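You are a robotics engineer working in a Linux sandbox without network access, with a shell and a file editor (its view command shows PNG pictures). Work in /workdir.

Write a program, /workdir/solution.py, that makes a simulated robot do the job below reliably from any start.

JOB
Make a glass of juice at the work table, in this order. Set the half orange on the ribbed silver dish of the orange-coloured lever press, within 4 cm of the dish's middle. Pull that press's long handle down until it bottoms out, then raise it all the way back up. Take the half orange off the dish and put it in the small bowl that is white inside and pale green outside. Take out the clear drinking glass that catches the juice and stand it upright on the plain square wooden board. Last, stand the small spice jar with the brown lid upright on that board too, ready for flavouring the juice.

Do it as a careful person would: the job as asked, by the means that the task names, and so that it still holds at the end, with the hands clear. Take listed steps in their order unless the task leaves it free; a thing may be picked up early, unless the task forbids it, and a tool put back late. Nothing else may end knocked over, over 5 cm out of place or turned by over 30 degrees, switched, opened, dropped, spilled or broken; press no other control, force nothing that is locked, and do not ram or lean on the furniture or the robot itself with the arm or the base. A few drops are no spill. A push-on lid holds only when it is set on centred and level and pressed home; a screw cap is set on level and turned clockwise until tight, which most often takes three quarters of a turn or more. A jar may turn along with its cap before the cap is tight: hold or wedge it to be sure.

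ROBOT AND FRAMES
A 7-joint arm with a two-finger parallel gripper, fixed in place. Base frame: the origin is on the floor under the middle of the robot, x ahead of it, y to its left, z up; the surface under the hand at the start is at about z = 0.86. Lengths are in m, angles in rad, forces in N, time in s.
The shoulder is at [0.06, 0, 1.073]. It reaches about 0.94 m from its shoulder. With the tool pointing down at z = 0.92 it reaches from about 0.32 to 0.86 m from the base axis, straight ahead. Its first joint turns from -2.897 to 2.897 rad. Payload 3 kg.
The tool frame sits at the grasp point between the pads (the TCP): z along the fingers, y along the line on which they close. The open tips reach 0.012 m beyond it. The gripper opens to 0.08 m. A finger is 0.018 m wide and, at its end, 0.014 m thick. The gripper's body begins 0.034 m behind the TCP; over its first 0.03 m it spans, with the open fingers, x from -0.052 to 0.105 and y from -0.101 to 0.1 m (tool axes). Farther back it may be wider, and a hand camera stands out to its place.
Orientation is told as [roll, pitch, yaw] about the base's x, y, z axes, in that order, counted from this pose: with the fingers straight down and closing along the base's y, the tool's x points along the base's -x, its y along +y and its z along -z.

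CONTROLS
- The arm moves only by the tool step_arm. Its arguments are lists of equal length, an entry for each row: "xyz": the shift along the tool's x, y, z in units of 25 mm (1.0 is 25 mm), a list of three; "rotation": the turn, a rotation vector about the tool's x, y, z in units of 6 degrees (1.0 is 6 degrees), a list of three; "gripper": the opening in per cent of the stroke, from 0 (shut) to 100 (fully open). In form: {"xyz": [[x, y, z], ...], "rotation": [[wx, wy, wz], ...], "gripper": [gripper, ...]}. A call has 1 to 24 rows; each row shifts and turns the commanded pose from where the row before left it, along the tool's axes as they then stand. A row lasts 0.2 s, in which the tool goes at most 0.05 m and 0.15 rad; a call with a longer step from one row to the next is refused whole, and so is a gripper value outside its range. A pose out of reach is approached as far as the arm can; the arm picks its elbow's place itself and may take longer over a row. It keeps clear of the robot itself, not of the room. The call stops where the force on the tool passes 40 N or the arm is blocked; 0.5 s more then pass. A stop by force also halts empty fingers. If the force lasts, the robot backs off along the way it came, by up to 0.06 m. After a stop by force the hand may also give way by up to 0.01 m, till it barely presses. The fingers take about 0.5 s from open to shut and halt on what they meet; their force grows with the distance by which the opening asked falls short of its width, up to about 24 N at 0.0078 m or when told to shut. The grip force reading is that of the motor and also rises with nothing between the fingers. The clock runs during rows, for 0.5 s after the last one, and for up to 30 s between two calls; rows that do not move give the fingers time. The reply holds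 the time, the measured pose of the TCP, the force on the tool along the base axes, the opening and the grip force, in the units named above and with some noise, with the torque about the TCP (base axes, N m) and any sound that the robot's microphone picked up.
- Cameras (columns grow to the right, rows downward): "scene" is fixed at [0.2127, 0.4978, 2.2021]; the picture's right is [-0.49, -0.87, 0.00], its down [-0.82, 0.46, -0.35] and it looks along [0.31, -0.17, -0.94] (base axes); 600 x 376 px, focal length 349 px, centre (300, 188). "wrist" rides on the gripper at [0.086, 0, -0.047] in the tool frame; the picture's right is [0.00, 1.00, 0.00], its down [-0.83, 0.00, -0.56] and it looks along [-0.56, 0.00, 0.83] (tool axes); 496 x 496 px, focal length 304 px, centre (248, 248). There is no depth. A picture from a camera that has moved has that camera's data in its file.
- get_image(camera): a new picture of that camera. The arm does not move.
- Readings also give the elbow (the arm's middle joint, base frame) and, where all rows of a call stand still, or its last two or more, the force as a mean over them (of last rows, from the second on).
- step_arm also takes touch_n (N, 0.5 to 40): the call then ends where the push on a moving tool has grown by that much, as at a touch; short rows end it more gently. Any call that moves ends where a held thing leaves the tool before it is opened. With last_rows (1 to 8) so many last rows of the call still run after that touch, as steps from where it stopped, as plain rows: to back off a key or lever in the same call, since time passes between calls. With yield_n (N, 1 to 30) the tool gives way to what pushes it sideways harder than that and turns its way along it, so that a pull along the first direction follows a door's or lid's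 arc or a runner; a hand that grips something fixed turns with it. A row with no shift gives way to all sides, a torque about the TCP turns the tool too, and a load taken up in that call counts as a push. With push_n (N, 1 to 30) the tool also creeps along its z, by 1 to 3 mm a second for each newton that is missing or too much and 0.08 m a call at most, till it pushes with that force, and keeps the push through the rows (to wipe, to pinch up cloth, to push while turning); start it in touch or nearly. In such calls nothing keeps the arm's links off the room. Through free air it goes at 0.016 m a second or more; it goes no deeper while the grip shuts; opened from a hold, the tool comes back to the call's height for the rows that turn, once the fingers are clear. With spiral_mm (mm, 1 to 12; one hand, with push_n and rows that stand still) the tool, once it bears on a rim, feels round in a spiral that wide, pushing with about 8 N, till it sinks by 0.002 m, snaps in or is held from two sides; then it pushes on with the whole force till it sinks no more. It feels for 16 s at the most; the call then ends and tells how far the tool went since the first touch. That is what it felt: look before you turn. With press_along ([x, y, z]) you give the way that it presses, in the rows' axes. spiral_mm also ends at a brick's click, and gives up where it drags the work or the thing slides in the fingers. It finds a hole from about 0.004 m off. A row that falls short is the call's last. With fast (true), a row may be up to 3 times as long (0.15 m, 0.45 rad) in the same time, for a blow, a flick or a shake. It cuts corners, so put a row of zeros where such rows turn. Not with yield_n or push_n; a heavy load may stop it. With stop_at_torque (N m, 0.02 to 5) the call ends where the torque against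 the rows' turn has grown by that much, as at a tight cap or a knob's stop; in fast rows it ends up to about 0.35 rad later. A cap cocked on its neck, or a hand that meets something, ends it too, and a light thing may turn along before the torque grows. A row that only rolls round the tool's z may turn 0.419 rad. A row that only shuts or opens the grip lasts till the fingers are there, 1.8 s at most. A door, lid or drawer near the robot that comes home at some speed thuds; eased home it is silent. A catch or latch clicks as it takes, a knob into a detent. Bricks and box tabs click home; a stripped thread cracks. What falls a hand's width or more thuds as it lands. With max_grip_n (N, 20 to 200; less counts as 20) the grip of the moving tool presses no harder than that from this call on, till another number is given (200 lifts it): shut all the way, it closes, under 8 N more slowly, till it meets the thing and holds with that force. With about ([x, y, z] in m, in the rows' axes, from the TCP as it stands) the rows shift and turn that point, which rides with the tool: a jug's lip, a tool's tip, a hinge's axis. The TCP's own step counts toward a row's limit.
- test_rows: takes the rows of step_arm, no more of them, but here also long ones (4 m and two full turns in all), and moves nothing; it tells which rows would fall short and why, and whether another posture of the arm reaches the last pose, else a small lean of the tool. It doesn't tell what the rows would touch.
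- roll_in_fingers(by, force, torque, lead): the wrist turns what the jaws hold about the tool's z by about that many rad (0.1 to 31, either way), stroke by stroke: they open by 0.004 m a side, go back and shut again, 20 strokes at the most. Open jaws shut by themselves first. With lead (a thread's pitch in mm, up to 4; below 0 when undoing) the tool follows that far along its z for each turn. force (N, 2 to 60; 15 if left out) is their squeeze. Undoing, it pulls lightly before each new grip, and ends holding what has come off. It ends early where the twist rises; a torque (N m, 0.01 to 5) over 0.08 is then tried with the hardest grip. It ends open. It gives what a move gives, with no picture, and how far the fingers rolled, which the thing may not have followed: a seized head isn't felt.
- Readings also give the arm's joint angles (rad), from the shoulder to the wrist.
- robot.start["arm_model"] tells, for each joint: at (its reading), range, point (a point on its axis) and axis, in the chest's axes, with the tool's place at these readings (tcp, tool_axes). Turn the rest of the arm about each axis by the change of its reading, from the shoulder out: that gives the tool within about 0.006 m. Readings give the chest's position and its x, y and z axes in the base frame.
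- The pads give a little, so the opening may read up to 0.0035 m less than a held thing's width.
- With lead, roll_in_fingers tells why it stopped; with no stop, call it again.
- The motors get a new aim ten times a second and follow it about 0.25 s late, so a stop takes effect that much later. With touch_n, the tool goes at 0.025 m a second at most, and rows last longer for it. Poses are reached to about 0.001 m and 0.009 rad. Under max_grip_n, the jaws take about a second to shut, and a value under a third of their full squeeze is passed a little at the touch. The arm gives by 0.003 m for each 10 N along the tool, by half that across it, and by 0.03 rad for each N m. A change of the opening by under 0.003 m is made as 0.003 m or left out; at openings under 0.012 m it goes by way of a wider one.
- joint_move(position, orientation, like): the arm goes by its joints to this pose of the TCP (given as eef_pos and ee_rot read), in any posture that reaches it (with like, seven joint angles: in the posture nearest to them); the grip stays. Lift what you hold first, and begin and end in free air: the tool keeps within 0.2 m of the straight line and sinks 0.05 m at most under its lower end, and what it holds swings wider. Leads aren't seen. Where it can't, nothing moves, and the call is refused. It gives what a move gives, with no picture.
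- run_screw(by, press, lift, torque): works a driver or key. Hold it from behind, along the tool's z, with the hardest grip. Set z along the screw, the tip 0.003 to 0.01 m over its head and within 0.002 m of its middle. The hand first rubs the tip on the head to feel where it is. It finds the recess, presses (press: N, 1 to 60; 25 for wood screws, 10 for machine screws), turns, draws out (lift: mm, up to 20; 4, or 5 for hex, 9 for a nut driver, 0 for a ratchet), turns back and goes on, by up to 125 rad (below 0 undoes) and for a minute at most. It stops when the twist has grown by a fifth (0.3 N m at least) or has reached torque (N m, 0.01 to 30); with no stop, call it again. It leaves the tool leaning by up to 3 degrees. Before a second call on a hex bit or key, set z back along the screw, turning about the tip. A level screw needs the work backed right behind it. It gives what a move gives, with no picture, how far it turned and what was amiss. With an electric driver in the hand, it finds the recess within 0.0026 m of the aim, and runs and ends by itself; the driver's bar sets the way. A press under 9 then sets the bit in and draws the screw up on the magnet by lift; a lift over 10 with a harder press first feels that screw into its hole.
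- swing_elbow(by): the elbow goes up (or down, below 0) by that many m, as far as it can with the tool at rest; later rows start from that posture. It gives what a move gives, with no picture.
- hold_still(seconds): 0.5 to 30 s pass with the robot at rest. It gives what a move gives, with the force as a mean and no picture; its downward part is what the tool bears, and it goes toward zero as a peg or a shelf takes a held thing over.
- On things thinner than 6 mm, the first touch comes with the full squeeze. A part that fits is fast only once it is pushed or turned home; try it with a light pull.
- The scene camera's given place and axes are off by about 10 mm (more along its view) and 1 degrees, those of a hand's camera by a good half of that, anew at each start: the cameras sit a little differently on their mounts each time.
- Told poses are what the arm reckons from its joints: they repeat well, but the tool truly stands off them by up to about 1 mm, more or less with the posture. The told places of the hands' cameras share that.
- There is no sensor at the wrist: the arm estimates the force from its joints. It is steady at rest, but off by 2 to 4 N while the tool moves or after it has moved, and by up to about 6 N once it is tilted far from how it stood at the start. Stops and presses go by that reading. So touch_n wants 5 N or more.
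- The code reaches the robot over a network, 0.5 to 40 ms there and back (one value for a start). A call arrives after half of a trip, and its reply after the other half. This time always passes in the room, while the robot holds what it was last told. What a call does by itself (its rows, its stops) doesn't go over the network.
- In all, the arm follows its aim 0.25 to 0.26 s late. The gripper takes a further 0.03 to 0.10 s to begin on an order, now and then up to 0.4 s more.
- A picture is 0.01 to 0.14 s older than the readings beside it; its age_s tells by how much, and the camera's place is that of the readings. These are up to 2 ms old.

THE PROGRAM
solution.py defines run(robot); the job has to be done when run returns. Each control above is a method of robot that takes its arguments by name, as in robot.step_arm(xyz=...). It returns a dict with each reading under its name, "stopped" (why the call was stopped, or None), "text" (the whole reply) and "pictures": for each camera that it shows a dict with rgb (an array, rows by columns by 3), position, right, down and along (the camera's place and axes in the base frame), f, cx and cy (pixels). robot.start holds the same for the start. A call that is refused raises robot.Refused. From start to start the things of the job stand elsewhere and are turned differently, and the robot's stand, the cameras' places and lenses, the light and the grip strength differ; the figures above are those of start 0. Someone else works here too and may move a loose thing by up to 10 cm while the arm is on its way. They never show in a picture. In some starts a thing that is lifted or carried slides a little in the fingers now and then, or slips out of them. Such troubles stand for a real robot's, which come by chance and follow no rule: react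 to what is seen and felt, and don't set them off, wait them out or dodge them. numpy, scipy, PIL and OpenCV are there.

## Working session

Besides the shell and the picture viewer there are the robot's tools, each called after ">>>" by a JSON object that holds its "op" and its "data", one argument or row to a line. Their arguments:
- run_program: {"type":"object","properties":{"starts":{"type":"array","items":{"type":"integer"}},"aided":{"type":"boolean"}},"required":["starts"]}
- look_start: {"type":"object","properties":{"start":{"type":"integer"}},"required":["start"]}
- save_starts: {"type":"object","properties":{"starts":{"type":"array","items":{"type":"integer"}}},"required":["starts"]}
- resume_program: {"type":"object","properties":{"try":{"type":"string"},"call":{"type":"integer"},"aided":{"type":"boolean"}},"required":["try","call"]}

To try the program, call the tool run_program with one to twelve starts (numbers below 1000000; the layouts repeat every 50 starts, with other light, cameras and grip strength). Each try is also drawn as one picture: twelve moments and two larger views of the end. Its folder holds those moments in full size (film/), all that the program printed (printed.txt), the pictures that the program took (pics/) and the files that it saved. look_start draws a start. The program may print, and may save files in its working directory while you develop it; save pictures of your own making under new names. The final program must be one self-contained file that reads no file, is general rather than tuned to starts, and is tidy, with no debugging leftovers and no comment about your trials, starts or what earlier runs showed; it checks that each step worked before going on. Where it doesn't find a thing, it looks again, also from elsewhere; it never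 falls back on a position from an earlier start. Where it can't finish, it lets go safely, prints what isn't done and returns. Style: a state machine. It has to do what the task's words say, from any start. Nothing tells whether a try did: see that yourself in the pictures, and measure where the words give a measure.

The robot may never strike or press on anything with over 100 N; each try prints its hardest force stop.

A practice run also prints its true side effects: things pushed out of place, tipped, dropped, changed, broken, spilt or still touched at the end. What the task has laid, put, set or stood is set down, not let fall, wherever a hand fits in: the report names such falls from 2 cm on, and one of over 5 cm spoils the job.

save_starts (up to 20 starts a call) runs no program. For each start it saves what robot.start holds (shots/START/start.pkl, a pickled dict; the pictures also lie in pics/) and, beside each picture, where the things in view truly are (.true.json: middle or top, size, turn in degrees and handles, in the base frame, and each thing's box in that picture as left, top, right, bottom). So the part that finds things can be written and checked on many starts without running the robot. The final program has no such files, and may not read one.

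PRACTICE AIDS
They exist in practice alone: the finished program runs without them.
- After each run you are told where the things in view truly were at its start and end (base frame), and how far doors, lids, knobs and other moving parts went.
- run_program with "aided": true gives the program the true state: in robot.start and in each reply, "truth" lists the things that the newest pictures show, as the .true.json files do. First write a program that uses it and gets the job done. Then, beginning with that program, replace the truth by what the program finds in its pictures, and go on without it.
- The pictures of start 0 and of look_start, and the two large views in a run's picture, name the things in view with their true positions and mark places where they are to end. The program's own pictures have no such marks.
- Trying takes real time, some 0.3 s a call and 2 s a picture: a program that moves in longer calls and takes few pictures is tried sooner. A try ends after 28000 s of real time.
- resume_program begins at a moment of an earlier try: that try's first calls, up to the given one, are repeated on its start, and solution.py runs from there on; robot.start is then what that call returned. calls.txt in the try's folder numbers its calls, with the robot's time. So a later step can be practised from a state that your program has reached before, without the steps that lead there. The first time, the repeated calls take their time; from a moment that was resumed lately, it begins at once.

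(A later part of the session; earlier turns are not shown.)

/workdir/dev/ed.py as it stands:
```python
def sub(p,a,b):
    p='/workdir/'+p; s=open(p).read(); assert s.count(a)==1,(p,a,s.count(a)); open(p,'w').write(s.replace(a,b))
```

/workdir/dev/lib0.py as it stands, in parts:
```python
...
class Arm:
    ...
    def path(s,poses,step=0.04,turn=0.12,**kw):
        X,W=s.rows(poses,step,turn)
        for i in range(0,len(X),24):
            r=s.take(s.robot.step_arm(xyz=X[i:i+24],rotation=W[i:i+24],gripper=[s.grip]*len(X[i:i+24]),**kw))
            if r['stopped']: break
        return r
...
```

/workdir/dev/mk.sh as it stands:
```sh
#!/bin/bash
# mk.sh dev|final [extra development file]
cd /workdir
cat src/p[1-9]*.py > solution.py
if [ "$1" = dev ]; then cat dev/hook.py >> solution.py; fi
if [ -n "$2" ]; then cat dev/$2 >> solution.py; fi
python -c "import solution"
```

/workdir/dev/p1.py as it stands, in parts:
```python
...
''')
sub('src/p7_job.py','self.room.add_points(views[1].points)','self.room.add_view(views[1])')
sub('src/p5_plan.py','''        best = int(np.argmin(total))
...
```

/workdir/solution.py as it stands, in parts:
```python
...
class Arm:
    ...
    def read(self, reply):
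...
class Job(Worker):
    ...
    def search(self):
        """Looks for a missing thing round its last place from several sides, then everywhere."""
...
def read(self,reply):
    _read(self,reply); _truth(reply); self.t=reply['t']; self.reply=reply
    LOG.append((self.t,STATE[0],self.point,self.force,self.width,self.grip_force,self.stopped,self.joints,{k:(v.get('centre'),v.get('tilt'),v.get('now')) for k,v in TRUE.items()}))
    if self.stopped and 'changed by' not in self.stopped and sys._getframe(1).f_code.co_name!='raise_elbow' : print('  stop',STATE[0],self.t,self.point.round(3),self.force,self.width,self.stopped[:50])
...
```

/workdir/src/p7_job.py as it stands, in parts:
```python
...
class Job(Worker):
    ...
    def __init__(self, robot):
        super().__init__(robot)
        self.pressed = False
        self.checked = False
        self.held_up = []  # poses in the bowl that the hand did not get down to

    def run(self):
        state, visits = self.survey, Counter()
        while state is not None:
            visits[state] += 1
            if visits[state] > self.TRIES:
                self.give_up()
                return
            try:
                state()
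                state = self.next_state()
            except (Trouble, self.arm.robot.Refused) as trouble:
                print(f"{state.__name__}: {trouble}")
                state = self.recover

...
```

```bash
cd /workdir && bash dev/mk.sh final && cat > dev/lint.py <<'EOF'
import ast,re,collections
src=open('/workdir/solution.py').read(); t=ast.parse(src)
words=collections.Counter(re.findall(r'[A-Za-z_]\w*',re.sub(r'""".*?"""|#.*?$','',src,flags=re.S|re.M)))
names=set()
for n in ast.walk(t):
    if isinstance(n,(ast.FunctionDef,ast.ClassDef)): names.add(n.name)
    if isinstance(n,ast.Name) and isinstance(n.ctx,ast.Store): names.add(n.id)
    if isinstance(n,ast.Attribute) and isinstance(n.ctx,ast.Store): names.add(n.attr)
    if isinstance(n,ast.alias): names.add(n.asname or n.name)
    if isinstance(n,ast.arg): names.add(n.arg)
print('once:',[n for n in names if words[n]<2])
for f in ast.walk(t):
    if isinstance(f,ast.FunctionDef):
        st={n.id for n in ast.walk(f) if isinstance(n,ast.Name) and isinstance(n.ctx,ast.Store)}|{a.arg for a in f.args.args}
        ld={n.id for n in ast.walk(f) if isinstance(n,ast.Name) and isinstance(n.ctx,ast.Load)}
        u=st-ld-{'_','self','cls'}
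        if u: print('unused in',f.name,u)
print('long:',[i+1 for i,l in enumerate(src.split('\n')) if len(l)>110], len(src.split('\n')))
print([l for l in src.split('\n') if re.search(r'truth|pickle|open\(|trial|start \d|print\(',l)])
EOF
python dev/lint.py; cat src/p3_views.py; sed -n '135,230p' src/p3b_shapes.py
```

```text
once: []
unused in stereo_points {'cost'}
long: [] 1664
['        turn, trials = step / 0.08, []', '            trials.append((replace(turned, point=place.point + shifts[supports.argmax()]), supports.max()))', '        place, support = max(trials, key=lambda trial: trial[1])', '                print(f"{state.__name__}: {trouble}")', '            print(f"give_up: {trouble}")', '        print("Not done: " + ", ".join(step for step, done in steps.items() if not done))']


# ---------------------------------------------------------------------------------------------
# Pictures of the hand camera: geometry, calibration and depth
# ---------------------------------------------------------------------------------------------
# From the logarithms of red, green and blue to lightness, warmth and redness.
TONES = np.array([[1 / 3, 1, 1], [1 / 3, 0, -1], [1 / 3, -1, 0]], np.float32)


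class View:
    """One picture of the hand camera, with the fingers masked out."""

    def __init__(self, picture, arm_point, arm_axes, width, offset=0.0):
        self.rgb = np.asarray(picture["rgb"], np.uint8)
        self.tones = np.log(cv2.GaussianBlur(self.rgb.astype(np.float32), (0, 0), 0.7) + 12) @ TONES
        self.focal = picture["f"]
        self.centre = np.array([picture["cx"], picture["cy"]]) - 0.5
        self.told_place = np.array(picture["position"], float) + offset
        told = np.array([picture["right"], picture["down"], picture["along"]]).T
        self.told_axes = Rotation.from_matrix(told).as_matrix()
        self.tool_axes = arm_axes
        self.points = np.zeros((0, 3))  # what it shows in space, once depth is measured
        self.remount(np.zeros(6))
        self.open = np.ones(self.rgb.shape[:2], np.float32)
        for side in (-1, 1):
            finger = [(x, side * (width / 2 + y), z) for x in (-0.014, 0.014)
                      for y, z in ((-0.005, 0.018), (0.02, 0.018), (-0.005, -0.01), (0.035, -0.036))]
            self.hide(arm_point + np.array(finger) @ arm_axes.T)

    def remount(self, error):
        """Applies the mount's error: a shift and a turn in the camera's axes."""
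        self.place = self.told_place + self.told_axes @ error[:3]
        self.axes = self.told_axes @ Rotation.from_rotvec(error[3:]).as_matrix()

    def hide(self, points):
        """Masks out what the hull of these points covers."""
        outline = cv2.convexHull(np.clip(self.project(points), -2000, 2000).astype(np.int32))
        cv2.fillConvexPoly(self.open, outline, 0)

    def without(self, things):
        """A copy in which the hulls of these sets of points are masked out."""
        view = copy(self)
        view.open = self.open.copy()
        for points in things:
            view.hide(points)
        return view

    def project(self, points):
        local = (points - self.place) @ self.axes
        return self.centre + self.focal * local[..., :2] / np.maximum(local[..., 2:], 1e-3)

    def rays(self, pixels):
        """Directions through pixels, scaled to a unit of depth."""
        flat = (pixels - self.centre) / self.focal
        return np.concatenate([flat, np.ones_like(flat[..., :1])], -1) @ self.axes.T

    def shows(self, points):
        """The share of the points that is in view."""
        return self.at(self.open, self.project(points[None]))[1].mean()

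    def at(self, image, pixels):
        """The image's values at a 2-D array of pixels, and whether each is in view."""
        pixels = np.clip(pixels, -9, 9999).astype(np.float32)
        seen = cv2.remap(self.open, pixels, None, cv2.INTER_LINEAR) > 0.99
        return cv2.remap(image, pixels, None, cv2.INTER_LINEAR, None, cv2.BORDER_REPLICATE), seen


def shared_spots(views):
    """Spots seen in three views or more, as rows of: spot, view, column and row."""
    sift, matcher = cv2.SIFT_create(900, contrastThreshold=0.015), cv2.BFMatcher()
    found = [sift.detectAndCompute(cv2.cvtColor(v.rgb, cv2.COLOR_RGB2GRAY), v.open.astype(np.uint8))
             for v in views]
    tracks = {}
    for i, j in product(range(1, len(views), 3), range(len(views))):
        if min(len(found[i][0]), len(found[j][0])) > 1:
            for best, second in matcher.knnMatch(found[i][1], found[j][1], k=2):
                if best.distance < 0.75 * second.distance:
                    sighting = (j, *found[j][0][best.trainIdx].pt)
                    tracks.setdefault((i, best.queryIdx), []).append(sighting)
    long_tracks = [track for track in tracks.values() if len(track) > 3]
    return np.array([(k, *sighting) for k, track in enumerate(long_tracks) for sighting in track])


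def finger_marks(views):
    """Where the dark pads meet the white fingers, at the tips. In the mean of many views the
    fingers stay sharp and grey before a warm blur."""
    mean, marks = np.mean([view.tones[300:] for view in views], 0), []
    for side in (1, -1):
        light, warmth, _ = np.moveaxis(mean[:, ::side][:, :145], -1, 0)
        grey = (warmth < 0.5 * np.median(warmth[:20])).astype(np.uint8)
        parts = cv2.connectedComponents(cv2.morphologyEx(grey, cv2.MORPH_OPEN, np.ones((5, 5))))[1]
        finger = parts == parts[170, 5]
        top = np.sort(np.nonzero(finger)[0])[20]
        outer = finger[top + 5].argmax()
        edge = outer + np.diff(light[top + 3:top + 8, outer:outer + 25].mean(0)).argmin() + 0.5
        marks.append((edge if side > 0 else mean.shape[1] - 1 - edge, 300 + top))
    return np.array(marks)


def mount_error(views):
    """The shift and turn of the camera on its mount that let the rays to each spot meet, and
    that show the open fingers where they are."""
    spots, marks = shared_spots(views), finger_marks(views)
    tips = (FINGER_MARKS - CAMERA_IN_TOOL) @ views[0].tool_axes.T @ views[0].told_axes
    spot, view = spots[:, :2].astype(int).T
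    focal = views[0].focal
    local = unit(np.c_[spots[:, 2:] - 0.25 - views[0].centre, np.full(len(spots), focal)])
    told_places = np.array([v.told_place for v in views])[view]
    told_axes = np.array([v.told_axes for v in views])[view]

    def misses(error, weights):
        places = told_places + told_axes @ error[:3]
        rays = (told_axes @ Rotation.from_rotvec(error[3:]).apply(local)[..., None])[..., 0]
        across = weights[:, None, None] * (np.eye(3) - rays[:, :, None] * rays[:, None])
        left, right = np.zeros((spot[-1] + 1, 3, 3)), np.zeros((spot[-1] + 1, 3, 1))
        np.add.at(left, spot, across)
        np.add.at(right, spot, across @ places[..., None])
        meeting = np.linalg.solve(left + 1e-12 * np.eye(3), right)[spot, :, 0]
        return focal * (unit(meeting - places) - rays)

    def residuals(error, weights):
        seen = Rotation.from_rotvec(-error[3:]).apply(tips - error[:3])
        off = views[0].centre + focal * seen[:, :2] / seen[:, 2:] - marks
        return np.r_[(misses(error, weights) * np.sqrt(weights)[:, None]).ravel(), 5 * off.ravel()]

    error, weights = np.zeros(6), np.ones(len(spots))
    for spread in (30, 10, 5, 3, 2, 1.5, 1, 1):
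        weights = 1 / (1 + (misses(error, weights) ** 2).sum(1) / spread ** 2) ** 2
        if spread < 10:
            error = least_squares(residuals, error, x_scale=0.01, max_nfev=3, args=(weights,)).x
    return error


def stereo_points(middle, others):
    """Points in the room that a view and its close neighbours agree on (a sweep of planes)."""
    def detail(view):
        light = np.log(cv2.GaussianBlur(view.rgb.astype(np.float32), (0, 0), 0.7) + 25)
        return light - cv2.GaussianBlur(light, (0, 0), 4)

    rows, columns = middle.open.shape
    pixels = np.dstack(np.meshgrid(np.arange(0, columns, 2.0), np.arange(0, rows, 2.0)))
    rays = middle.rays(pixels)
    own = detail(middle)[::2, ::2]
    details = [detail(view) for view in others]
    nearness = np.linspace(0.5, 4.7, 64)
    costs = np.zeros((len(nearness), *own.shape[:2]), np.float32)
    for cost, near in zip(costs, nearness):
        for view, image in zip(others, details):
            theirs, seen = view.at(image, view.project(middle.place + rays / near))
            differs = np.where(seen, np.minimum(np.abs(own - theirs).sum(2), 0.4), 0.4)
            cost += cv2.blur(differs.astype(np.float32), (5, 5))
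    best, least = costs.argmin(0), costs.min(0)
    elsewhere = np.abs(np.arange(len(nearness))[:, None, None] - best) > 2
    sure = least < 0.75 * np.where(elsewhere, costs, np.inf).min(0)
    on_table = middle.place + rays * (middle.place[2] - TABLE) / np.maximum(-rays[..., 2:], 0.1)
    for view in (middle, *others):  # where the true match may be hidden, a false one would win
        sure &= view.at(view.open, view.project(on_table))[1]
    planes = np.where(sure & (best > 0) & (best < len(nearness) - 1), best, -1).astype(np.int16)
    cv2.filterSpeckles(planes, -1, 25, 1)
    row, column = np.nonzero(planes >= 0)
    before, at, after = (costs[best[row, column] + k, row, column] for k in (-1, 0, 1))
    exact = best[row, column] + 0.5 * (before - after) / (np.maximum(before, after) - at + 1e-6)
    near = np.interp(exact, np.arange(len(nearness)), nearness)
    return middle.place + rays[row, column] / near[:, None]


def levelled(points):
    """Measured points without the slight tilt and offset that the table shows in them."""
    terms = np.c_[points[:, :2] - np.median(points[:, :2], 0), np.ones(len(points))]
    rise, plane = points[:, 2] - TABLE, np.zeros(3)
    for band in (0.02, 0.01, 0.006, 0.004):
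        on = np.abs(rise - terms @ plane) < band
        plane = np.linalg.solve(terms[on].T @ terms[on] + np.diag([3, 3, 100]), terms[on].T @ rise[on])
    return points - np.outer(terms @ plane, UP)
class TopView:
    """Views laid onto a level plane, to be searched for a shape of the given radius."""
    CELL = 0.003

    def __init__(self, views, middle, span, radius):
        self.half = int(radius / self.CELL) + 4
        counts = [int(reach / self.CELL) + self.half for reach in span]
        self.lines = [at + self.CELL * np.arange(-n, n + 1) for at, n in zip(middle, counts)]
        plane = np.stack(np.meshgrid(*self.lines, middle[2:], indexing="ij"), -1)[:, :, 0]
        self.layers = [view.at(view.tones, view.project(plane)) for view in views]
        self.middles = self.beside(plane, np.zeros(3))
        # The offsets of the cells round a middle, of which stencils are made.
        self.x, self.y = self.CELL * np.mgrid[-self.half:self.half + 1, -self.half:self.half + 1]

    def mean(self, measure, reserve=0.7):
        """What a measure of the tones gives for each cell, in the mean over the views that show
        the cell. With a reserve, a cell that few views show counts for less."""
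        total = sum(seen[..., None] * np.atleast_3d(measure(tones)) for tones, seen in self.layers)
        count = reserve + sum(seen for _, seen in self.layers)
        return np.float32(total / np.where(count > 0, count, np.nan)[..., None])

    def beside(self, image, offset):
        """For each middle: the image's value at an offset from it."""
        x, y = self.half + np.rint(offset[:2] / self.CELL).astype(int)
        return image[x:x - 2 * self.half or None, y:y - 2 * self.half or None]

    @staticmethod
    def under(image, stencil):
        """For each middle: the image's mean under a stencil."""
        weight = np.linalg.norm(np.atleast_3d(stencil), axis=-1).sum()
        return cv2.matchTemplate(np.float32(image), np.float32(stencil / weight), cv2.TM_CCORR)


def likely_points(looks, views, foot, span, table_tone, count=3):
    """Where the colour of a round thing and even the weaker sides of its rim show best."""
    radius, _, height = looks.rim[0]
    top = TopView(views, foot + height * UP, span, radius)
    inside = np.clip(0.8 + (radius - np.hypot(top.x, top.y)) / top.CELL, 0, 1)
    border = directions(cv2.GaussianBlur(inside, (0, 0), 1), 0.3)
    edges = top.mean(lambda tones: directions(tones, 0.03))
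    sides = [top.under(edges, border * (ahead >= np.abs(aside))[..., None])
             for ahead, aside in ((top.x, top.y), (-top.x, top.y), (top.y, top.x), (-top.y, top.x))]
    colour = top.under(top.mean(lambda tones: likeness(looks.colour, tones - table_tone)), inside)
    matches, points = (np.sort(sides, 0)[:2].mean(0) + 0.1) * colour ** 2, []
    for _ in range(count):
        points.append(top.middles.reshape(-1, 3)[matches.argmax()])
        matches[np.linalg.norm(top.middles - points[-1], axis=-1) < 0.04] = -1
    return points


def plateau(top, points):
    """For each middle: by what share of the board's thickness it stands above its surroundings."""
    low = points[np.abs(points[:, 2] - TABLE - 0.004) < 0.02]
    rise = np.clip(low[:, 2] - TABLE, -0.008, 0.014) / (BOARD_TOP - TABLE)
    bins = [np.append(line, np.inf) for line in top.lines]
    count, total = (np.histogram2d(*low.T[:2], bins, weights=weights)[0] for weights in (None, rise))
    out = np.hypot(top.x, top.y)
    inner, outer = (top.under(total, zone) / (top.under(count, zone) + 0.03)
                    for zone in (out < BOARD_HALF, np.abs(out - 0.13) < 0.02))
    return inner - outer


def likely_board(views, middle, span, expected):
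    """The best place for the board, which may be expected at the middle, and the belief in it. It
    has nearly the table's colour, but is a little paler along its edge, plain within and raised."""
    top = TopView(views, at_height(middle, BOARD_TOP), span, 0.15)
    pale = cv2.GaussianBlur(top.mean(lambda tones: tones @ PALENESS, reserve=0), (9, 9), 1.6)
    busy = top.mean(lambda tones: np.linalg.norm(np.gradient(tones, axis=(0, 1)), axis=(0, -1))) > 0.055
    headings, matches = np.arange(0, 90, 4) * DEG, []
    for heading in headings:
        ways, edge = compass(heading + np.arange(4) * np.pi / 2), []
        for side, along in product(range(4), np.linspace(-0.08, 0.08, 6)):
            inner, outer = (top.beside(pale, (BOARD_HALF + out) * ways[side] + along * ways[side - 1])
                            for out in (-0.008, 0.008))
            # A step that is hidden, or too great for that from board to table, tells nothing.
            edge.append(np.interp(np.nan_to_num(inner - outer, nan=1), *PALE_STEP))
        inside = np.all([top.x * x + top.y * y < BOARD_HALF - 0.012 for x, y, _ in ways], 0)
        matches.append(np.float32(np.mean(edge, 0) - 2 * top.under(busy, inside)))
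    raised = plateau(top, np.concatenate([view.points for view in views]))
    matches = np.array(matches) + 0.5 * np.minimum(raised, 0.6)
    if expected:
        matches += np.interp(np.linalg.norm((top.middles - middle)[..., :2], axis=-1), (0, 0.04), (0.13, 0))
    best = np.unravel_index(matches.argmax(), matches.shape)
    return Place(top.middles[best[1:]], headings[best[0]]), matches[best] / 0.77
```

```bash
cd /workdir && python - <<'EOF'
import sys; sys.path.insert(0,'dev')
from ed import sub
s=open('src/p3b_shapes.py').read().replace('trials','fits').replace('lambda trial: trial[1]','lambda pair: pair[1]'); open('src/p3b_shapes.py','w').write(s)
sub('src/p7_job.py','''        self.pressed = False
''','''        self.troubles = (Trouble, robot.Refused, ValueError, LookupError)  # also unusable pictures
        self.pressed = False
''')
s=open('src/p7_job.py').read().replace('except (Trouble, self.arm.robot.Refused) as trouble','except self.troubles as trouble'); open('src/p7_job.py','w').write(s)
EOF
bash dev/mk.sh final && python dev/lint.py && cp solution.py dev/final_043.py
```

```text
once: []
unused in stereo_points {'cost'}
long: [] 1665
['                print(f"{state.__name__}: {trouble}")', '            print(f"give_up: {trouble}")', '        print("Not done: " + ", ".join(step for step, done in steps.items() if not done))']
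```

>>> {"op": "run_program", "data": {
  "starts": [100,101,104,106,109,114,124,128,132,133,136,141]
}}

```text
start 100: the program ran to its end; ended at 286 s after 157 calls; force stops 1, the hardest at 40 N; side effects: orange half was let fall 2 cm into its place; picture: runs/043_start100/film.png
truly, at the start (base frame, m): orange half middle [0.415, 0.175, 0.878], turned -29.0 degrees; citrus press dish top [0.655, 0.33, 1.029], turned -90.0 degrees; citrus press lever middle [0.776, 0.33, 1.212], turned to -0.0 degrees (shut 0.0, open 106.0); muesli bowl middle [0.86, 0.138, 0.89], turned -126.0 degrees; juice glass middle [0.655, 0.33, 0.924], turned 90.0 degrees; fruit board top [0.412, 0.697, 0.871], turned -86.0 degrees; spice jar middle [0.563, -0.104, 0.903], turned -54.0 degrees
truly, at the end (base frame, m): orange half middle [0.864, 0.138, 0.9], turned -11.0 degrees; citrus press dish top [0.654, 0.33, 1.029], turned -90.0 degrees; citrus press lever middle [0.776, 0.329, 1.212], turned to -0.0 degrees (shut 0.0, open 106.0); muesli bowl middle [0.86, 0.139, 0.89], turned -126.0 degrees; juice glass middle [0.427, 0.744, 0.92], turned -176.0 degrees; fruit board top [0.412, 0.697, 0.871], turned -86.0 degrees; spice jar middle [0.405, 0.652, 0.915], turned 34.0 degrees; lid middle [0.405, 0.652, 0.954], turned 34.0 degrees; fruit board middle [0.412, 0.697, 0.866], turned -86.0 degrees; walnut middle [0.628, 0.546, 0.881], turned 90.0 degrees; citrus press middle [0.599, 0.33, 0.976], turned -90.0 degrees; walnut middle [0.633, 0.595, 0.88], turned 91.0 degrees; walnut middle [0.628, 0.634, 0.88], turned 90.0 degrees; walnut middle [0.664, 0.544, 0.877], turned 98.0 degrees; nut tray middle [0.65, 0.59, 0.87], turned 90.0 degrees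; walnut middle [0.673, 0.59, 0.881], turned 90.0 degrees
truly, parts that move: citrus press lever turns from 0 (shut) to 106 (open) degrees: -0 at the start, -0 to 96.5 on the way, -0 at the end; oat flaker crank turns from 0 (shut) to 360 (open) degrees: 0 at the start, 0 to 0 on the way, 0 at the end; churn crank turns from 0 (shut) to 360 (open) degrees: -0 at the start, -0 to -0 on the way, -0 at the end; nutcracker lever turns from 0 (shut) to 106 (open) degrees: -0 at the start, -0 to -0 on the way, -0 at the end; churn paddle turns from 0 (shut) to 360 (open) degrees: -0 at the start, -0 to -0 on the way, -0 at the end

start 101: the program ran to its end; ended at 265 s after 158 calls; force stops 0; side effects: none; picture: runs/043_start101/film.png
truly, at the start (base frame, m): orange half middle [0.42, 0.16, 0.878], turned 62.0 degrees; citrus press dish top [0.605, 0.33, 1.029], turned -90.0 degrees; citrus press lever middle [0.726, 0.33, 1.212], turned to -0.0 degrees (shut 0.0, open 106.0); muesli bowl middle [0.687, 0.086, 0.89], turned -163.0 degrees; juice glass middle [0.605, 0.33, 0.924], turned 90.0 degrees; fruit board top [0.368, 0.519, 0.871], turned 75.0 degrees; spice jar middle [0.605, -0.027, 0.903], turned 3.0 degrees
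truly, at the end (base frame, m): orange half middle [0.688, 0.085, 0.9], turned -15.0 degrees; citrus press dish top [0.605, 0.33, 1.029], turned -90.0 degrees; citrus press lever middle [0.726, 0.33, 1.212], turned to -0.0 degrees (shut 0.0, open 106.0); muesli bowl middle [0.687, 0.085, 0.89], turned -162.0 degrees; juice glass middle [0.384, 0.557, 0.92], turned 163.0 degrees; fruit board top [0.368, 0.519, 0.871], turned 75.0 degrees; spice jar middle [0.351, 0.479, 0.915], turned 27.0 degrees; lid middle [0.351, 0.479, 0.954], turned 27.0 degrees; fruit board middle [0.368, 0.519, 0.866], turned 75.0 degrees; citrus press middle [0.55, 0.33, 0.976], turned -90.0 degrees; walnut middle [0.578, 0.546, 0.881], turned 90.0 degrees; walnut middle [0.583, 0.595, 0.88], turned 91.0 degrees; walnut middle [0.614, 0.544, 0.877], turned 98.0 degrees; walnut middle [0.578, 0.634, 0.88], turned 90.0 degrees; walnut middle [0.623, 0.59, 0.881], turned 90.0 degrees; nut tray middle [0.6, 0.59, 0.87], turned 90.0 degrees
truly, parts that move: citrus press lever turns from 0 (shut) to 106 (open) degrees: -0 at the start, -0 to 96.3 on the way, -0 at the end; oat flaker crank turns from 0 (shut) to 360 (open) degrees: 0 at the start, 0 to 0 on the way, 0 at the end; churn crank turns from 0 (shut) to 360 (open) degrees: -0 at the start, -0 to -0 on the way, -0 at the end; nutcracker lever turns from 0 (shut) to 106 (open) degrees: -0 at the start, -0 to -0 on the way, -0 at the end; churn paddle turns from 0 (shut) to 360 (open) degrees: -0 at the start, -0 to -0 on the way, -0 at the end

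start 104: the program ran to its end; ended at 269 s after 156 calls; force stops 0; side effects: none; picture: runs/043_start104/film.png
truly, at the start (base frame, m): orange half middle [0.425, 0.136, 0.878], turned -108.0 degrees; citrus press dish top [0.605, 0.28, 1.029], turned -90.0 degrees; citrus press lever middle [0.726, 0.28, 1.212], turned to -0.0 degrees (shut 0.0, open 106.0); muesli bowl middle [0.745, 0.108, 0.89], turned -126.0 degrees; juice glass middle [0.605, 0.28, 0.924], turned 90.0 degrees; fruit board top [0.345, 0.499, 0.871], turned -53.0 degrees; spice jar middle [0.452, 0.035, 0.903], turned -128.0 degrees
truly, at the end (base frame, m): orange half middle [0.747, 0.108, 0.9], turned -15.0 degrees; citrus press dish top [0.606, 0.281, 1.029], turned -91.0 degrees; citrus press lever middle [0.727, 0.28, 1.212], turned to -0.0 degrees (shut 0.0, open 106.0); muesli bowl middle [0.745, 0.108, 0.89], turned -126.0 degrees; juice glass middle [0.366, 0.536, 0.92], turned 141.0 degrees; fruit board top [0.345, 0.499, 0.871], turned -53.0 degrees; spice jar middle [0.317, 0.453, 0.915], turned -43.0 degrees; lid middle [0.317, 0.453, 0.954], turned -43.0 degrees; fruit board middle [0.345, 0.499, 0.866], turned -53.0 degrees; walnut middle [0.578, 0.496, 0.881], turned 90.0 degrees; walnut middle [0.584, 0.544, 0.88], turned 91.0 degrees; citrus press middle [0.551, 0.282, 0.976], turned -91.0 degrees; walnut middle [0.614, 0.494, 0.877], turned 98.0 degrees; walnut middle [0.578, 0.584, 0.88], turned 90.0 degrees; walnut middle [0.623, 0.54, 0.881], turned 90.0 degrees; nut tray middle [0.6, 0.54, 0.87], turned 90.0 degrees
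truly, parts that move: citrus press lever turns from 0 (shut) to 106 (open) degrees: -0 at the start, -0 to 96.4 on the way, -0 at the end; oat flaker crank turns from 0 (shut) to 360 (open) degrees: 0 at the start, 0 to 0 on the way, 0 at the end; churn crank turns from 0 (shut) to 360 (open) degrees: -0 at the start, -0 to -0 on the way, -0 at the end; nutcracker lever turns from 0 (shut) to 106 (open) degrees: -0 at the start, -0 to -0 on the way, -0 at the end; churn paddle turns from 0 (shut) to 360 (open) degrees: -0 at the start, -0 to -0 on the way, -0 at the end

start 106: the program ran to its end; ended at 275 s after 156 calls; force stops 0; side effects: none; picture: runs/043_start106/film.png
truly, at the start (base frame, m): orange half middle [0.48, 0.136, 0.878], turned -177.0 degrees; citrus press dish top [0.655, 0.28, 1.029], turned -90.0 degrees; citrus press lever middle [0.776, 0.28, 1.212], turned to -0.0 degrees (shut 0.0, open 106.0); muesli bowl middle [0.766, 0.116, 0.89], turned 22.0 degrees; juice glass middle [0.655, 0.28, 0.924], turned 90.0 degrees; fruit board top [0.393, 0.673, 0.871], turned 108.0 degrees; spice jar middle [0.542, -0.134, 0.903], turned 156.0 degrees
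truly, at the end (base frame, m): orange half middle [0.769, 0.118, 0.9], turned 134.0 degrees; citrus press dish top [0.655, 0.281, 1.029], turned -91.0 degrees; citrus press lever middle [0.777, 0.28, 1.212], turned to -0.0 degrees (shut 0.0, open 106.0); muesli bowl middle [0.766, 0.116, 0.89], turned 22.0 degrees; juice glass middle [0.407, 0.718, 0.92], turned -176.0 degrees; fruit board top [0.393, 0.673, 0.871], turned 108.0 degrees; spice jar middle [0.363, 0.635, 0.915], turned -94.0 degrees; lid middle [0.363, 0.635, 0.954], turned -94.0 degrees; fruit board middle [0.393, 0.673, 0.866], turned 108.0 degrees
truly, parts that move: citrus press lever turns from 0 (shut) to 106 (open) degrees: -0 at the start, -0 to 96.4 on the way, -0 at the end; oat flaker crank turns from 0 (shut) to 360 (open) degrees: 0 at the start, 0 to 0 on the way, 0 at the end; churn crank turns from 0 (shut) to 360 (open) degrees: -0 at the start, -0 to -0 on the way, -0 at the end; nutcracker lever turns from 0 (shut) to 106 (open) degrees: -0 at the start, -0 to -0 on the way, -0 at the end; churn paddle turns from 0 (shut) to 360 (open) degrees: -0 at the start, -0 to -0 on the way, -0 at the end

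start 109: the program ran to its end; ended at 323 s after 194 calls; force stops 0; side effects: none; picture: runs/043_start109/film.png
truly, at the start (base frame, m): orange half middle [0.293, 0.305, 0.878], turned 92.0 degrees; citrus press dish top [0.605, 0.33, 1.029], turned -90.0 degrees; citrus press lever middle [0.726, 0.33, 1.212], turned to -0.0 degrees (shut 0.0, open 106.0); muesli bowl middle [0.631, 0.163, 0.89], turned 76.0 degrees; juice glass middle [0.605, 0.33, 0.924], turned 90.0 degrees; fruit board top [0.382, 0.694, 0.871], turned 178.0 degrees; spice jar middle [0.349, 0.144, 0.903], turned 136.0 degrees
truly, at the end (base frame, m): orange half middle [0.63, 0.162, 0.9], turned 177.0 degrees; citrus press dish top [0.605, 0.33, 1.029], turned -90.0 degrees; citrus press lever middle [0.727, 0.329, 1.212], turned to -0.0 degrees (shut 0.0, open 106.0); muesli bowl middle [0.631, 0.163, 0.89], turned 76.0 degrees; juice glass middle [0.41, 0.736, 0.92], turned 165.0 degrees; fruit board top [0.382, 0.694, 0.871], turned 178.0 degrees; spice jar middle [0.364, 0.653, 0.915], turned 9.0 degrees; lid middle [0.364, 0.653, 0.954], turned 9.0 degrees; fruit board middle [0.382, 0.694, 0.866], turned 178.0 degrees; walnut middle [0.578, 0.634, 0.88], turned 90.0 degrees; walnut middle [0.583, 0.595, 0.88], turned 91.0 degrees; walnut middle [0.578, 0.546, 0.881], turned 90.0 degrees; walnut middle [0.623, 0.59, 0.881], turned 90.0 degrees; nut tray middle [0.6, 0.59, 0.87], turned 90.0 degrees; walnut middle [0.614, 0.544, 0.877], turned 98.0 degrees; walnut middle [0.631, 0.628, 0.878], turned 80.0 degrees
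truly, parts that move: citrus press lever turns from 0 (shut) to 106 (open) degrees: -0 at the start, -0 to 96.5 on the way, -0 at the end; oat flaker crank turns from 0 (shut) to 360 (open) degrees: 0 at the start, 0 to 0 on the way, 0 at the end; churn crank turns from 0 (shut) to 360 (open) degrees: -0 at the start, -0 to -0 on the way, -0 at the end; nutcracker lever turns from 0 (shut) to 106 (open) degrees: -0 at the start, -0 to -0 on the way, -0 at the end; churn paddle turns from 0 (shut) to 360 (open) degrees: -0 at the start, -0 to -0 on the way, -0 at the end
take_orange: the orange is not where it was
take_orange: the orange has left the fingers

start 114: the program ran to its end; ended at 269 s after 157 calls; force stops 0; side effects: none; picture: runs/043_start114/film.png
truly, at the start (base frame, m): orange half middle [0.462, 0.163, 0.878], turned -42.0 degrees; citrus press dish top [0.655, 0.33, 1.029], turned -90.0 degrees; citrus press lever middle [0.776, 0.33, 1.212], turned to -0.0 degrees (shut 0.0, open 106.0); muesli bowl middle [0.606, 0.163, 0.89], turned -6.0 degrees; juice glass middle [0.655, 0.33, 0.924], turned 90.0 degrees; fruit board top [0.43, 0.776, 0.871], turned -65.0 degrees; spice jar middle [0.492, 0.016, 0.903], turned -98.0 degrees
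truly, at the end (base frame, m): orange half middle [0.606, 0.164, 0.9], turned -14.0 degrees; citrus press dish top [0.656, 0.332, 1.029], turned -91.0 degrees; citrus press lever middle [0.777, 0.33, 1.212], turned to -0.0 degrees (shut 0.0, open 106.0); muesli bowl middle [0.606, 0.163, 0.89], turned -6.0 degrees; juice glass middle [0.446, 0.814, 0.92], turned 161.0 degrees; fruit board top [0.43, 0.776, 0.871], turned -65.0 degrees; spice jar middle [0.433, 0.718, 0.915], turned -79.0 degrees; lid middle [0.433, 0.718, 0.954], turned -79.0 degrees; walnut middle [0.628, 0.546, 0.881], turned 90.0 degrees; fruit board middle [0.43, 0.776, 0.866], turned -65.0 degrees; walnut middle [0.634, 0.594, 0.88], turned 91.0 degrees; walnut middle [0.628, 0.634, 0.88], turned 90.0 degrees; walnut middle [0.664, 0.544, 0.877], turned 98.0 degrees; nut tray middle [0.65, 0.59, 0.87], turned 90.0 degrees; walnut middle [0.673, 0.59, 0.881], turned 90.0 degrees; citrus press middle [0.601, 0.332, 0.976], turned -91.0 degrees
truly, parts that move: citrus press lever turns from 0 (shut) to 106 (open) degrees: -0 at the start, -0 to 96.4 on the way, -0 at the end; oat flaker crank turns from 0 (shut) to 360 (open) degrees: 0 at the start, 0 to 0 on the way, 0 at the end; churn crank turns from 0 (shut) to 360 (open) degrees: -0 at the start, -0 to -0 on the way, -0 at the end; nutcracker lever turns from 0 (shut) to 106 (open) degrees: -0 at the start, -0 to -0 on the way, -0 at the end; churn paddle turns from 0 (shut) to 360 (open) degrees: -0 at the start, -0 to -0 on the way, -0 at the end

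start 124: the program ran to its end; ended at 318 s after 188 calls; force stops 0; side effects: orange half was let fall 3 cm into its place; picture: runs/043_start124/film.png
truly, at the start (base frame, m): orange half middle [0.39, 0.141, 0.878], turned -145.0 degrees; citrus press dish top [0.605, 0.28, 1.029], turned -90.0 degrees; citrus press lever middle [0.726, 0.28, 1.212], turned to -0.0 degrees (shut 0.0, open 106.0); muesli bowl middle [0.814, 0.03, 0.89], turned 24.0 degrees; juice glass middle [0.605, 0.28, 0.924], turned 90.0 degrees; fruit board top [0.362, 0.489, 0.871], turned 26.0 degrees; spice jar middle [0.378, -0.011, 0.903], turned 11.0 degrees
truly, at the end (base frame, m): orange half middle [0.812, 0.032, 0.9], turned -116.0 degrees; citrus press dish top [0.605, 0.28, 1.029], turned -90.0 degrees; citrus press lever middle [0.726, 0.28, 1.212], turned to -0.0 degrees (shut 0.0, open 106.0); muesli bowl middle [0.813, 0.03, 0.89], turned 23.0 degrees; juice glass middle [0.402, 0.497, 0.92], turned 139.0 degrees; fruit board top [0.362, 0.489, 0.871], turned 25.0 degrees; spice jar middle [0.315, 0.458, 0.915], turned 74.0 degrees; lid middle [0.315, 0.458, 0.954], turned 74.0 degrees; fruit board middle [0.362, 0.489, 0.866], turned 25.0 degrees; walnut middle [0.578, 0.496, 0.881], turned 90.0 degrees; citrus press middle [0.55, 0.28, 0.976], turned -90.0 degrees; walnut middle [0.584, 0.544, 0.88], turned 91.0 degrees; walnut middle [0.614, 0.494, 0.877], turned 98.0 degrees; walnut middle [0.578, 0.584, 0.88], turned 90.0 degrees; walnut middle [0.623, 0.54, 0.881], turned 90.0 degrees; nut tray middle [0.6, 0.54, 0.87], turned 90.0 degrees
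truly, parts that move: citrus press lever turns from 0 (shut) to 106 (open) degrees: -0 at the start, -0 to 96.4 on the way, -0 at the end; oat flaker crank turns from 0 (shut) to 360 (open) degrees: 0 at the start, 0 to 0 on the way, 0 at the end; churn crank turns from 0 (shut) to 360 (open) degrees: -0 at the start, -0 to -0 on the way, -0 at the end; nutcracker lever turns from 0 (shut) to 106 (open) degrees: -0 at the start, -0 to -0 on the way, -0 at the end; churn paddle turns from 0 (shut) to 360 (open) degrees: -0 at the start, -0 to -0 on the way, -0 at the end
take_orange: the orange has left the fingers

start 128: the program ran to its end; ended at 274 s after 157 calls; force stops 0; side effects: none; picture: runs/043_start128/film.png
truly, at the start (base frame, m): orange half middle [0.346, -0.182, 0.878], turned 126.0 degrees; citrus press dish top [0.661, -0.265, 1.029], turned -135.0 degrees; citrus press lever middle [0.747, -0.351, 1.212], turned to -0.0 degrees (shut 0.0, open 106.0); muesli bowl middle [0.602, -0.409, 0.89], turned -129.0 degrees; juice glass middle [0.661, -0.265, 0.924], turned 45.0 degrees; fruit board top [0.697, 0.126, 0.871], turned -87.0 degrees; spice jar middle [0.131, -0.357, 0.903], turned 137.0 degrees
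truly, at the end (base frame, m): orange half middle [0.602, -0.409, 0.9], turned -113.0 degrees; citrus press dish top [0.661, -0.265, 1.029], turned -135.0 degrees; citrus press lever middle [0.747, -0.351, 1.212], turned to -0.0 degrees (shut 0.0, open 106.0); muesli bowl middle [0.603, -0.409, 0.89], turned -129.0 degrees; juice glass middle [0.739, 0.139, 0.92], turned 111.0 degrees; fruit board top [0.697, 0.126, 0.871], turned -87.0 degrees; spice jar middle [0.645, 0.13, 0.915], turned -177.0 degrees; lid middle [0.645, 0.13, 0.954], turned -177.0 degrees; fruit board middle [0.697, 0.126, 0.866], turned -87.0 degrees; walnut middle [0.795, -0.093, 0.881], turned 45.0 degrees; walnut middle [0.833, -0.063, 0.88], turned 46.0 degrees; walnut middle [0.857, -0.031, 0.88], turned 45.0 degrees; walnut middle [0.858, -0.094, 0.881], turned 45.0 degrees; walnut middle [0.819, -0.12, 0.877], turned 53.0 degrees; nut tray middle [0.841, -0.078, 0.87], turned 45.0 degrees; walnut middle [0.89, -0.073, 0.878], turned 35.0 degrees
truly, parts that move: citrus press lever turns from 0 (shut) to 106 (open) degrees: -0 at the start, -0 to 96.4 on the way, -0 at the end; churn crank turns from 0 (shut) to 360 (open) degrees: -0 at the start, -0 to -0 on the way, -0 at the end; oat flaker crank turns from 0 (shut) to 360 (open) degrees: 0 at the start, 0 to 0 on the way, 0 at the end; nutcracker lever turns from 0 (shut) to 106 (open) degrees: -0 at the start, -0 to -0 on the way, -0 at the end; churn paddle turns from 0 (shut) to 360 (open) degrees: -0 at the start, -0 to -0 on the way, -0 at the end

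start 132: the program ran to its end; ended at 268 s after 156 calls; force stops 0; side effects: none; picture: runs/043_start132/film.png
truly, at the start (base frame, m): orange half middle [0.363, -0.291, 0.878], turned -38.0 degrees; citrus press dish top [0.59, -0.265, 1.029], turned -135.0 degrees; citrus press lever middle [0.676, -0.351, 1.212], turned to -0.0 degrees (shut 0.0, open 106.0); muesli bowl middle [0.496, -0.376, 0.89], turned 42.0 degrees; juice glass middle [0.59, -0.265, 0.924], turned 45.0 degrees; fruit board top [0.583, 0.105, 0.871], turned 126.0 degrees; spice jar middle [0.251, -0.168, 0.903], turned -145.0 degrees
truly, at the end (base frame, m): orange half middle [0.496, -0.376, 0.9], turned -55.0 degrees; citrus press dish top [0.591, -0.265, 1.029], turned -135.0 degrees; citrus press lever middle [0.676, -0.351, 1.212], turned to -0.0 degrees (shut 0.0, open 106.0); muesli bowl middle [0.496, -0.376, 0.89], turned 42.0 degrees; juice glass middle [0.627, 0.115, 0.92], turned 102.0 degrees; fruit board top [0.583, 0.105, 0.871], turned 126.0 degrees; spice jar middle [0.54, 0.08, 0.915], turned 86.0 degrees; lid middle [0.54, 0.08, 0.954], turned 86.0 degrees; fruit board middle [0.583, 0.105, 0.866], turned 126.0 degrees; walnut middle [0.724, -0.093, 0.881], turned 45.0 degrees; walnut middle [0.762, -0.063, 0.88], turned 46.0 degrees; walnut middle [0.786, -0.031, 0.88], turned 45.0 degrees; walnut middle [0.748, -0.12, 0.877], turned 53.0 degrees; walnut middle [0.787, -0.094, 0.881], turned 45.0 degrees; citrus press middle [0.552, -0.226, 0.976], turned -135.0 degrees; nut tray middle [0.771, -0.078, 0.87], turned 45.0 degrees
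truly, parts that move: citrus press lever turns from 0 (shut) to 106 (open) degrees: -0 at the start, -0 to 96.4 on the way, -0 at the end; oat flaker crank turns from 0 (shut) to 360 (open) degrees: 0 at the start, 0 to 0 on the way, 0 at the end; churn crank turns from 0 (shut) to 360 (open) degrees: -0 at the start, -0 to -0 on the way, -0 at the end; nutcracker lever turns from 0 (shut) to 106 (open) degrees: -0 at the start, -0 to -0 on the way, -0 at the end; churn paddle turns from 0 (shut) to 360 (open) degrees: -0 at the start, -0 to -0 on the way, -0 at the end

start 133: the program ran to its end; ended at 270 s after 157 calls; force stops 0; side effects: none; picture: runs/043_start133/film.png
truly, at the start (base frame, m): orange half middle [0.289, 0.221, 0.878], turned -134.0 degrees; citrus press dish top [0.605, 0.28, 1.029], turned -90.0 degrees; citrus press lever middle [0.726, 0.28, 1.212], turned to -0.0 degrees (shut 0.0, open 106.0); muesli bowl middle [0.709, -0.007, 0.89], turned 35.0 degrees; juice glass middle [0.605, 0.28, 0.924], turned 90.0 degrees; fruit board top [0.373, 0.57, 0.871], turned 52.0 degrees; spice jar middle [0.585, -0.061, 0.903], turned 108.0 degrees
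truly, at the end (base frame, m): orange half middle [0.711, -0.007, 0.9], turned -98.0 degrees; citrus press dish top [0.606, 0.281, 1.029], turned -91.0 degrees; citrus press lever middle [0.727, 0.279, 1.212], turned to -0.0 degrees (shut 0.0, open 106.0); muesli bowl middle [0.709, -0.006, 0.89], turned 35.0 degrees; juice glass middle [0.4, 0.621, 0.92], turned 161.0 degrees; fruit board top [0.373, 0.57, 0.871], turned 52.0 degrees; spice jar middle [0.353, 0.538, 0.915], turned 147.0 degrees; lid middle [0.353, 0.538, 0.954], turned 147.0 degrees; fruit board middle [0.373, 0.57, 0.866], turned 52.0 degrees; walnut middle [0.584, 0.544, 0.88], turned 91.0 degrees; walnut middle [0.578, 0.584, 0.88], turned 90.0 degrees; walnut middle [0.578, 0.496, 0.881], turned 90.0 degrees; walnut middle [0.623, 0.54, 0.881], turned 90.0 degrees; walnut middle [0.614, 0.494, 0.877], turned 98.0 degrees; nut tray middle [0.6, 0.54, 0.87], turned 90.0 degrees; walnut middle [0.631, 0.578, 0.878], turned 80.0 degrees
truly, parts that move: citrus press lever turns from 0 (shut) to 106 (open) degrees: -0 at the start, -0 to 96.5 on the way, -0 at the end; oat flaker crank turns from 0 (shut) to 360 (open) degrees: 0 at the start, 0 to 0 on the way, 0 at the end; churn crank turns from 0 (shut) to 360 (open) degrees: -0 at the start, -0 to -0 on the way, -0 at the end; nutcracker lever turns from 0 (shut) to 106 (open) degrees: -0 at the start, -0 to -0 on the way, -0 at the end; churn paddle turns from 0 (shut) to 360 (open) degrees: -0 at the start, -0 to -0 on the way, -0 at the end

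start 136: the program ran to its end; ended at 270 s after 157 calls; force stops 0; side effects: none; picture: runs/043_start136/film.png
truly, at the start (base frame, m): orange half middle [0.457, 0.123, 0.878], turned 180.0 degrees; citrus press dish top [0.655, 0.28, 1.029], turned -90.0 degrees; citrus press lever middle [0.776, 0.28, 1.212], turned to -0.0 degrees (shut 0.0, open 106.0); muesli bowl middle [0.858, 0.146, 0.89], turned 98.0 degrees; juice glass middle [0.655, 0.28, 0.924], turned 90.0 degrees; fruit board top [0.438, 0.546, 0.871], turned 80.0 degrees; spice jar middle [0.458, -0.225, 0.903], turned 112.0 degrees
truly, at the end (base frame, m): orange half middle [0.862, 0.15, 0.9], turned 146.0 degrees; citrus press dish top [0.656, 0.282, 1.029], turned -91.0 degrees; citrus press lever middle [0.778, 0.28, 1.212], turned to -0.0 degrees (shut 0.0, open 106.0); muesli bowl middle [0.858, 0.147, 0.89], turned 99.0 degrees; juice glass middle [0.392, 0.571, 0.92], turned 117.0 degrees; fruit board top [0.438, 0.546, 0.871], turned 80.0 degrees; spice jar middle [0.473, 0.52, 0.915], turned -113.0 degrees; lid middle [0.473, 0.52, 0.954], turned -113.0 degrees; fruit board middle [0.438, 0.546, 0.866], turned 80.0 degrees; walnut middle [0.628, 0.496, 0.881], turned 90.0 degrees; walnut middle [0.633, 0.545, 0.88], turned 91.0 degrees; walnut middle [0.628, 0.584, 0.88], turned 90.0 degrees; walnut middle [0.664, 0.494, 0.877], turned 98.0 degrees; walnut middle [0.673, 0.54, 0.881], turned 90.0 degrees; nut tray middle [0.65, 0.54, 0.87], turned 90.0 degrees; walnut middle [0.681, 0.579, 0.878], turned 80.0 degrees
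truly, parts that move: citrus press lever turns from 0 (shut) to 106 (open) degrees: -0 at the start, -0 to 96.5 on the way, -0 at the end; oat flaker crank turns from 0 (shut) to 360 (open) degrees: 0 at the start, 0 to 0 on the way, 0 at the end; churn crank turns from 0 (shut) to 360 (open) degrees: -0 at the start, -0 to -0 on the way, -0 at the end; nutcracker lever turns from 0 (shut) to 106 (open) degrees: -0 at the start, -0 to -0 on the way, -0 at the end; churn paddle turns from 0 (shut) to 360 (open) degrees: -0 at the start, -0 to -0 on the way, -0 at the end

start 141: the program ran to its end; ended at 265 s after 154 calls; force stops 0; side effects: none; picture: runs/043_start141/film.png
truly, at the start (base frame, m): orange half middle [0.537, 0.162, 0.878], turned 166.0 degrees; citrus press dish top [0.655, 0.28, 1.029], turned -90.0 degrees; citrus press lever middle [0.776, 0.28, 1.212], turned to -0.0 degrees (shut 0.0, open 106.0); muesli bowl middle [0.832, 0.022, 0.89], turned 52.0 degrees; juice glass middle [0.655, 0.28, 0.924], turned 90.0 degrees; fruit board top [0.408, 0.518, 0.871], turned -71.0 degrees; spice jar middle [0.378, 0.061, 0.903], turned 153.0 degrees
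truly, at the end (base frame, m): orange half middle [0.836, 0.02, 0.9], turned 120.0 degrees; citrus press dish top [0.655, 0.28, 1.029], turned -90.0 degrees; citrus press lever middle [0.776, 0.28, 1.212], turned to -0.0 degrees (shut 0.0, open 106.0); muesli bowl middle [0.832, 0.022, 0.89], turned 52.0 degrees; juice glass middle [0.43, 0.554, 0.92], turned 97.0 degrees; fruit board top [0.408, 0.518, 0.871], turned -71.0 degrees; spice jar middle [0.378, 0.475, 0.915], turned 138.0 degrees; lid middle [0.378, 0.475, 0.954], turned 138.0 degrees; fruit board middle [0.408, 0.518, 0.866], turned -71.0 degrees; walnut middle [0.628, 0.496, 0.881], turned 90.0 degrees; walnut middle [0.633, 0.545, 0.88], turned 91.0 degrees; walnut middle [0.628, 0.584, 0.88], turned 90.0 degrees; walnut middle [0.664, 0.494, 0.877], turned 98.0 degrees; walnut middle [0.673, 0.54, 0.881], turned 90.0 degrees; nut tray middle [0.65, 0.54, 0.87], turned 90.0 degrees; walnut middle [0.681, 0.579, 0.878], turned 80.0 degrees
truly, parts that move: citrus press lever turns from 0 (shut) to 106 (open) degrees: -0 at the start, -0 to 96.4 on the way, -0 at the end; oat flaker crank turns from 0 (shut) to 360 (open) degrees: 0 at the start, 0 to 0 on the way, 0 at the end; churn crank turns from 0 (shut) to 360 (open) degrees: -0 at the start, -0 to -0 on the way, -0 at the end; nutcracker lever turns from 0 (shut) to 106 (open) degrees: -0 at the start, -0 to -0 on the way, -0 at the end; churn paddle turns from 0 (shut) to 360 (open) degrees: -0 at the start, -0 to -0 on the way, -0 at the end
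```

```bash
cd /workdir && ls runs/043_start100 && sed -n '55,100p' runs/043_start100/calls.txt | cut -c1-170 | tr '\n' ';'
```

```text
calls.txt
film
film.png
pics
printed.txt
solution.py
55 94.7 s step_arm;56 96.2 s step_arm;57 99.9 s step_arm;58 102.5 s step_arm;59 107.8 s step_arm;60 109.7 s step_arm;61 110.5 s step_arm;62 111.2 s step_arm;63 111.9 s step_arm;64 112.7 s step_arm;65 113.4 s step_arm;66 114.1 s step_arm;67 114.9 s step_arm;68 115.6 s step_arm;69 116.3 s step_arm;70 117.1 s step_arm;71 117.8 s step_arm;72 119.0 s step_arm;73 119.8 s step_arm;74 125.3 s hold_still;75 130.6 s step_arm;76 133.2 s step_arm;77 134.9 s step_arm;78 137.1 s step_arm;79 142.4 s step_arm;80 147.7 s step_arm;81 148.7 s step_arm;82 149.5 s swing_elbow;83 149.5 s get_image;84 150.6 s swing_elbow;85 150.6 s get_image;86 152.2 s step_arm;87 154.1 s step_arm;88 154.1 s get_image;89 156.5 s step_arm;90 158.0 s step_arm;91 160.6 s step_arm;92 161.5 s test_rows;93 166.9 s step_arm;94 168.6 s step_arm;95 168.7 s get_image;96 171.4 s step_arm;97 174.3 s step_arm;98 175.1 s step_arm;99 176.2 s step_arm;100 177.2 s step_arm;
```

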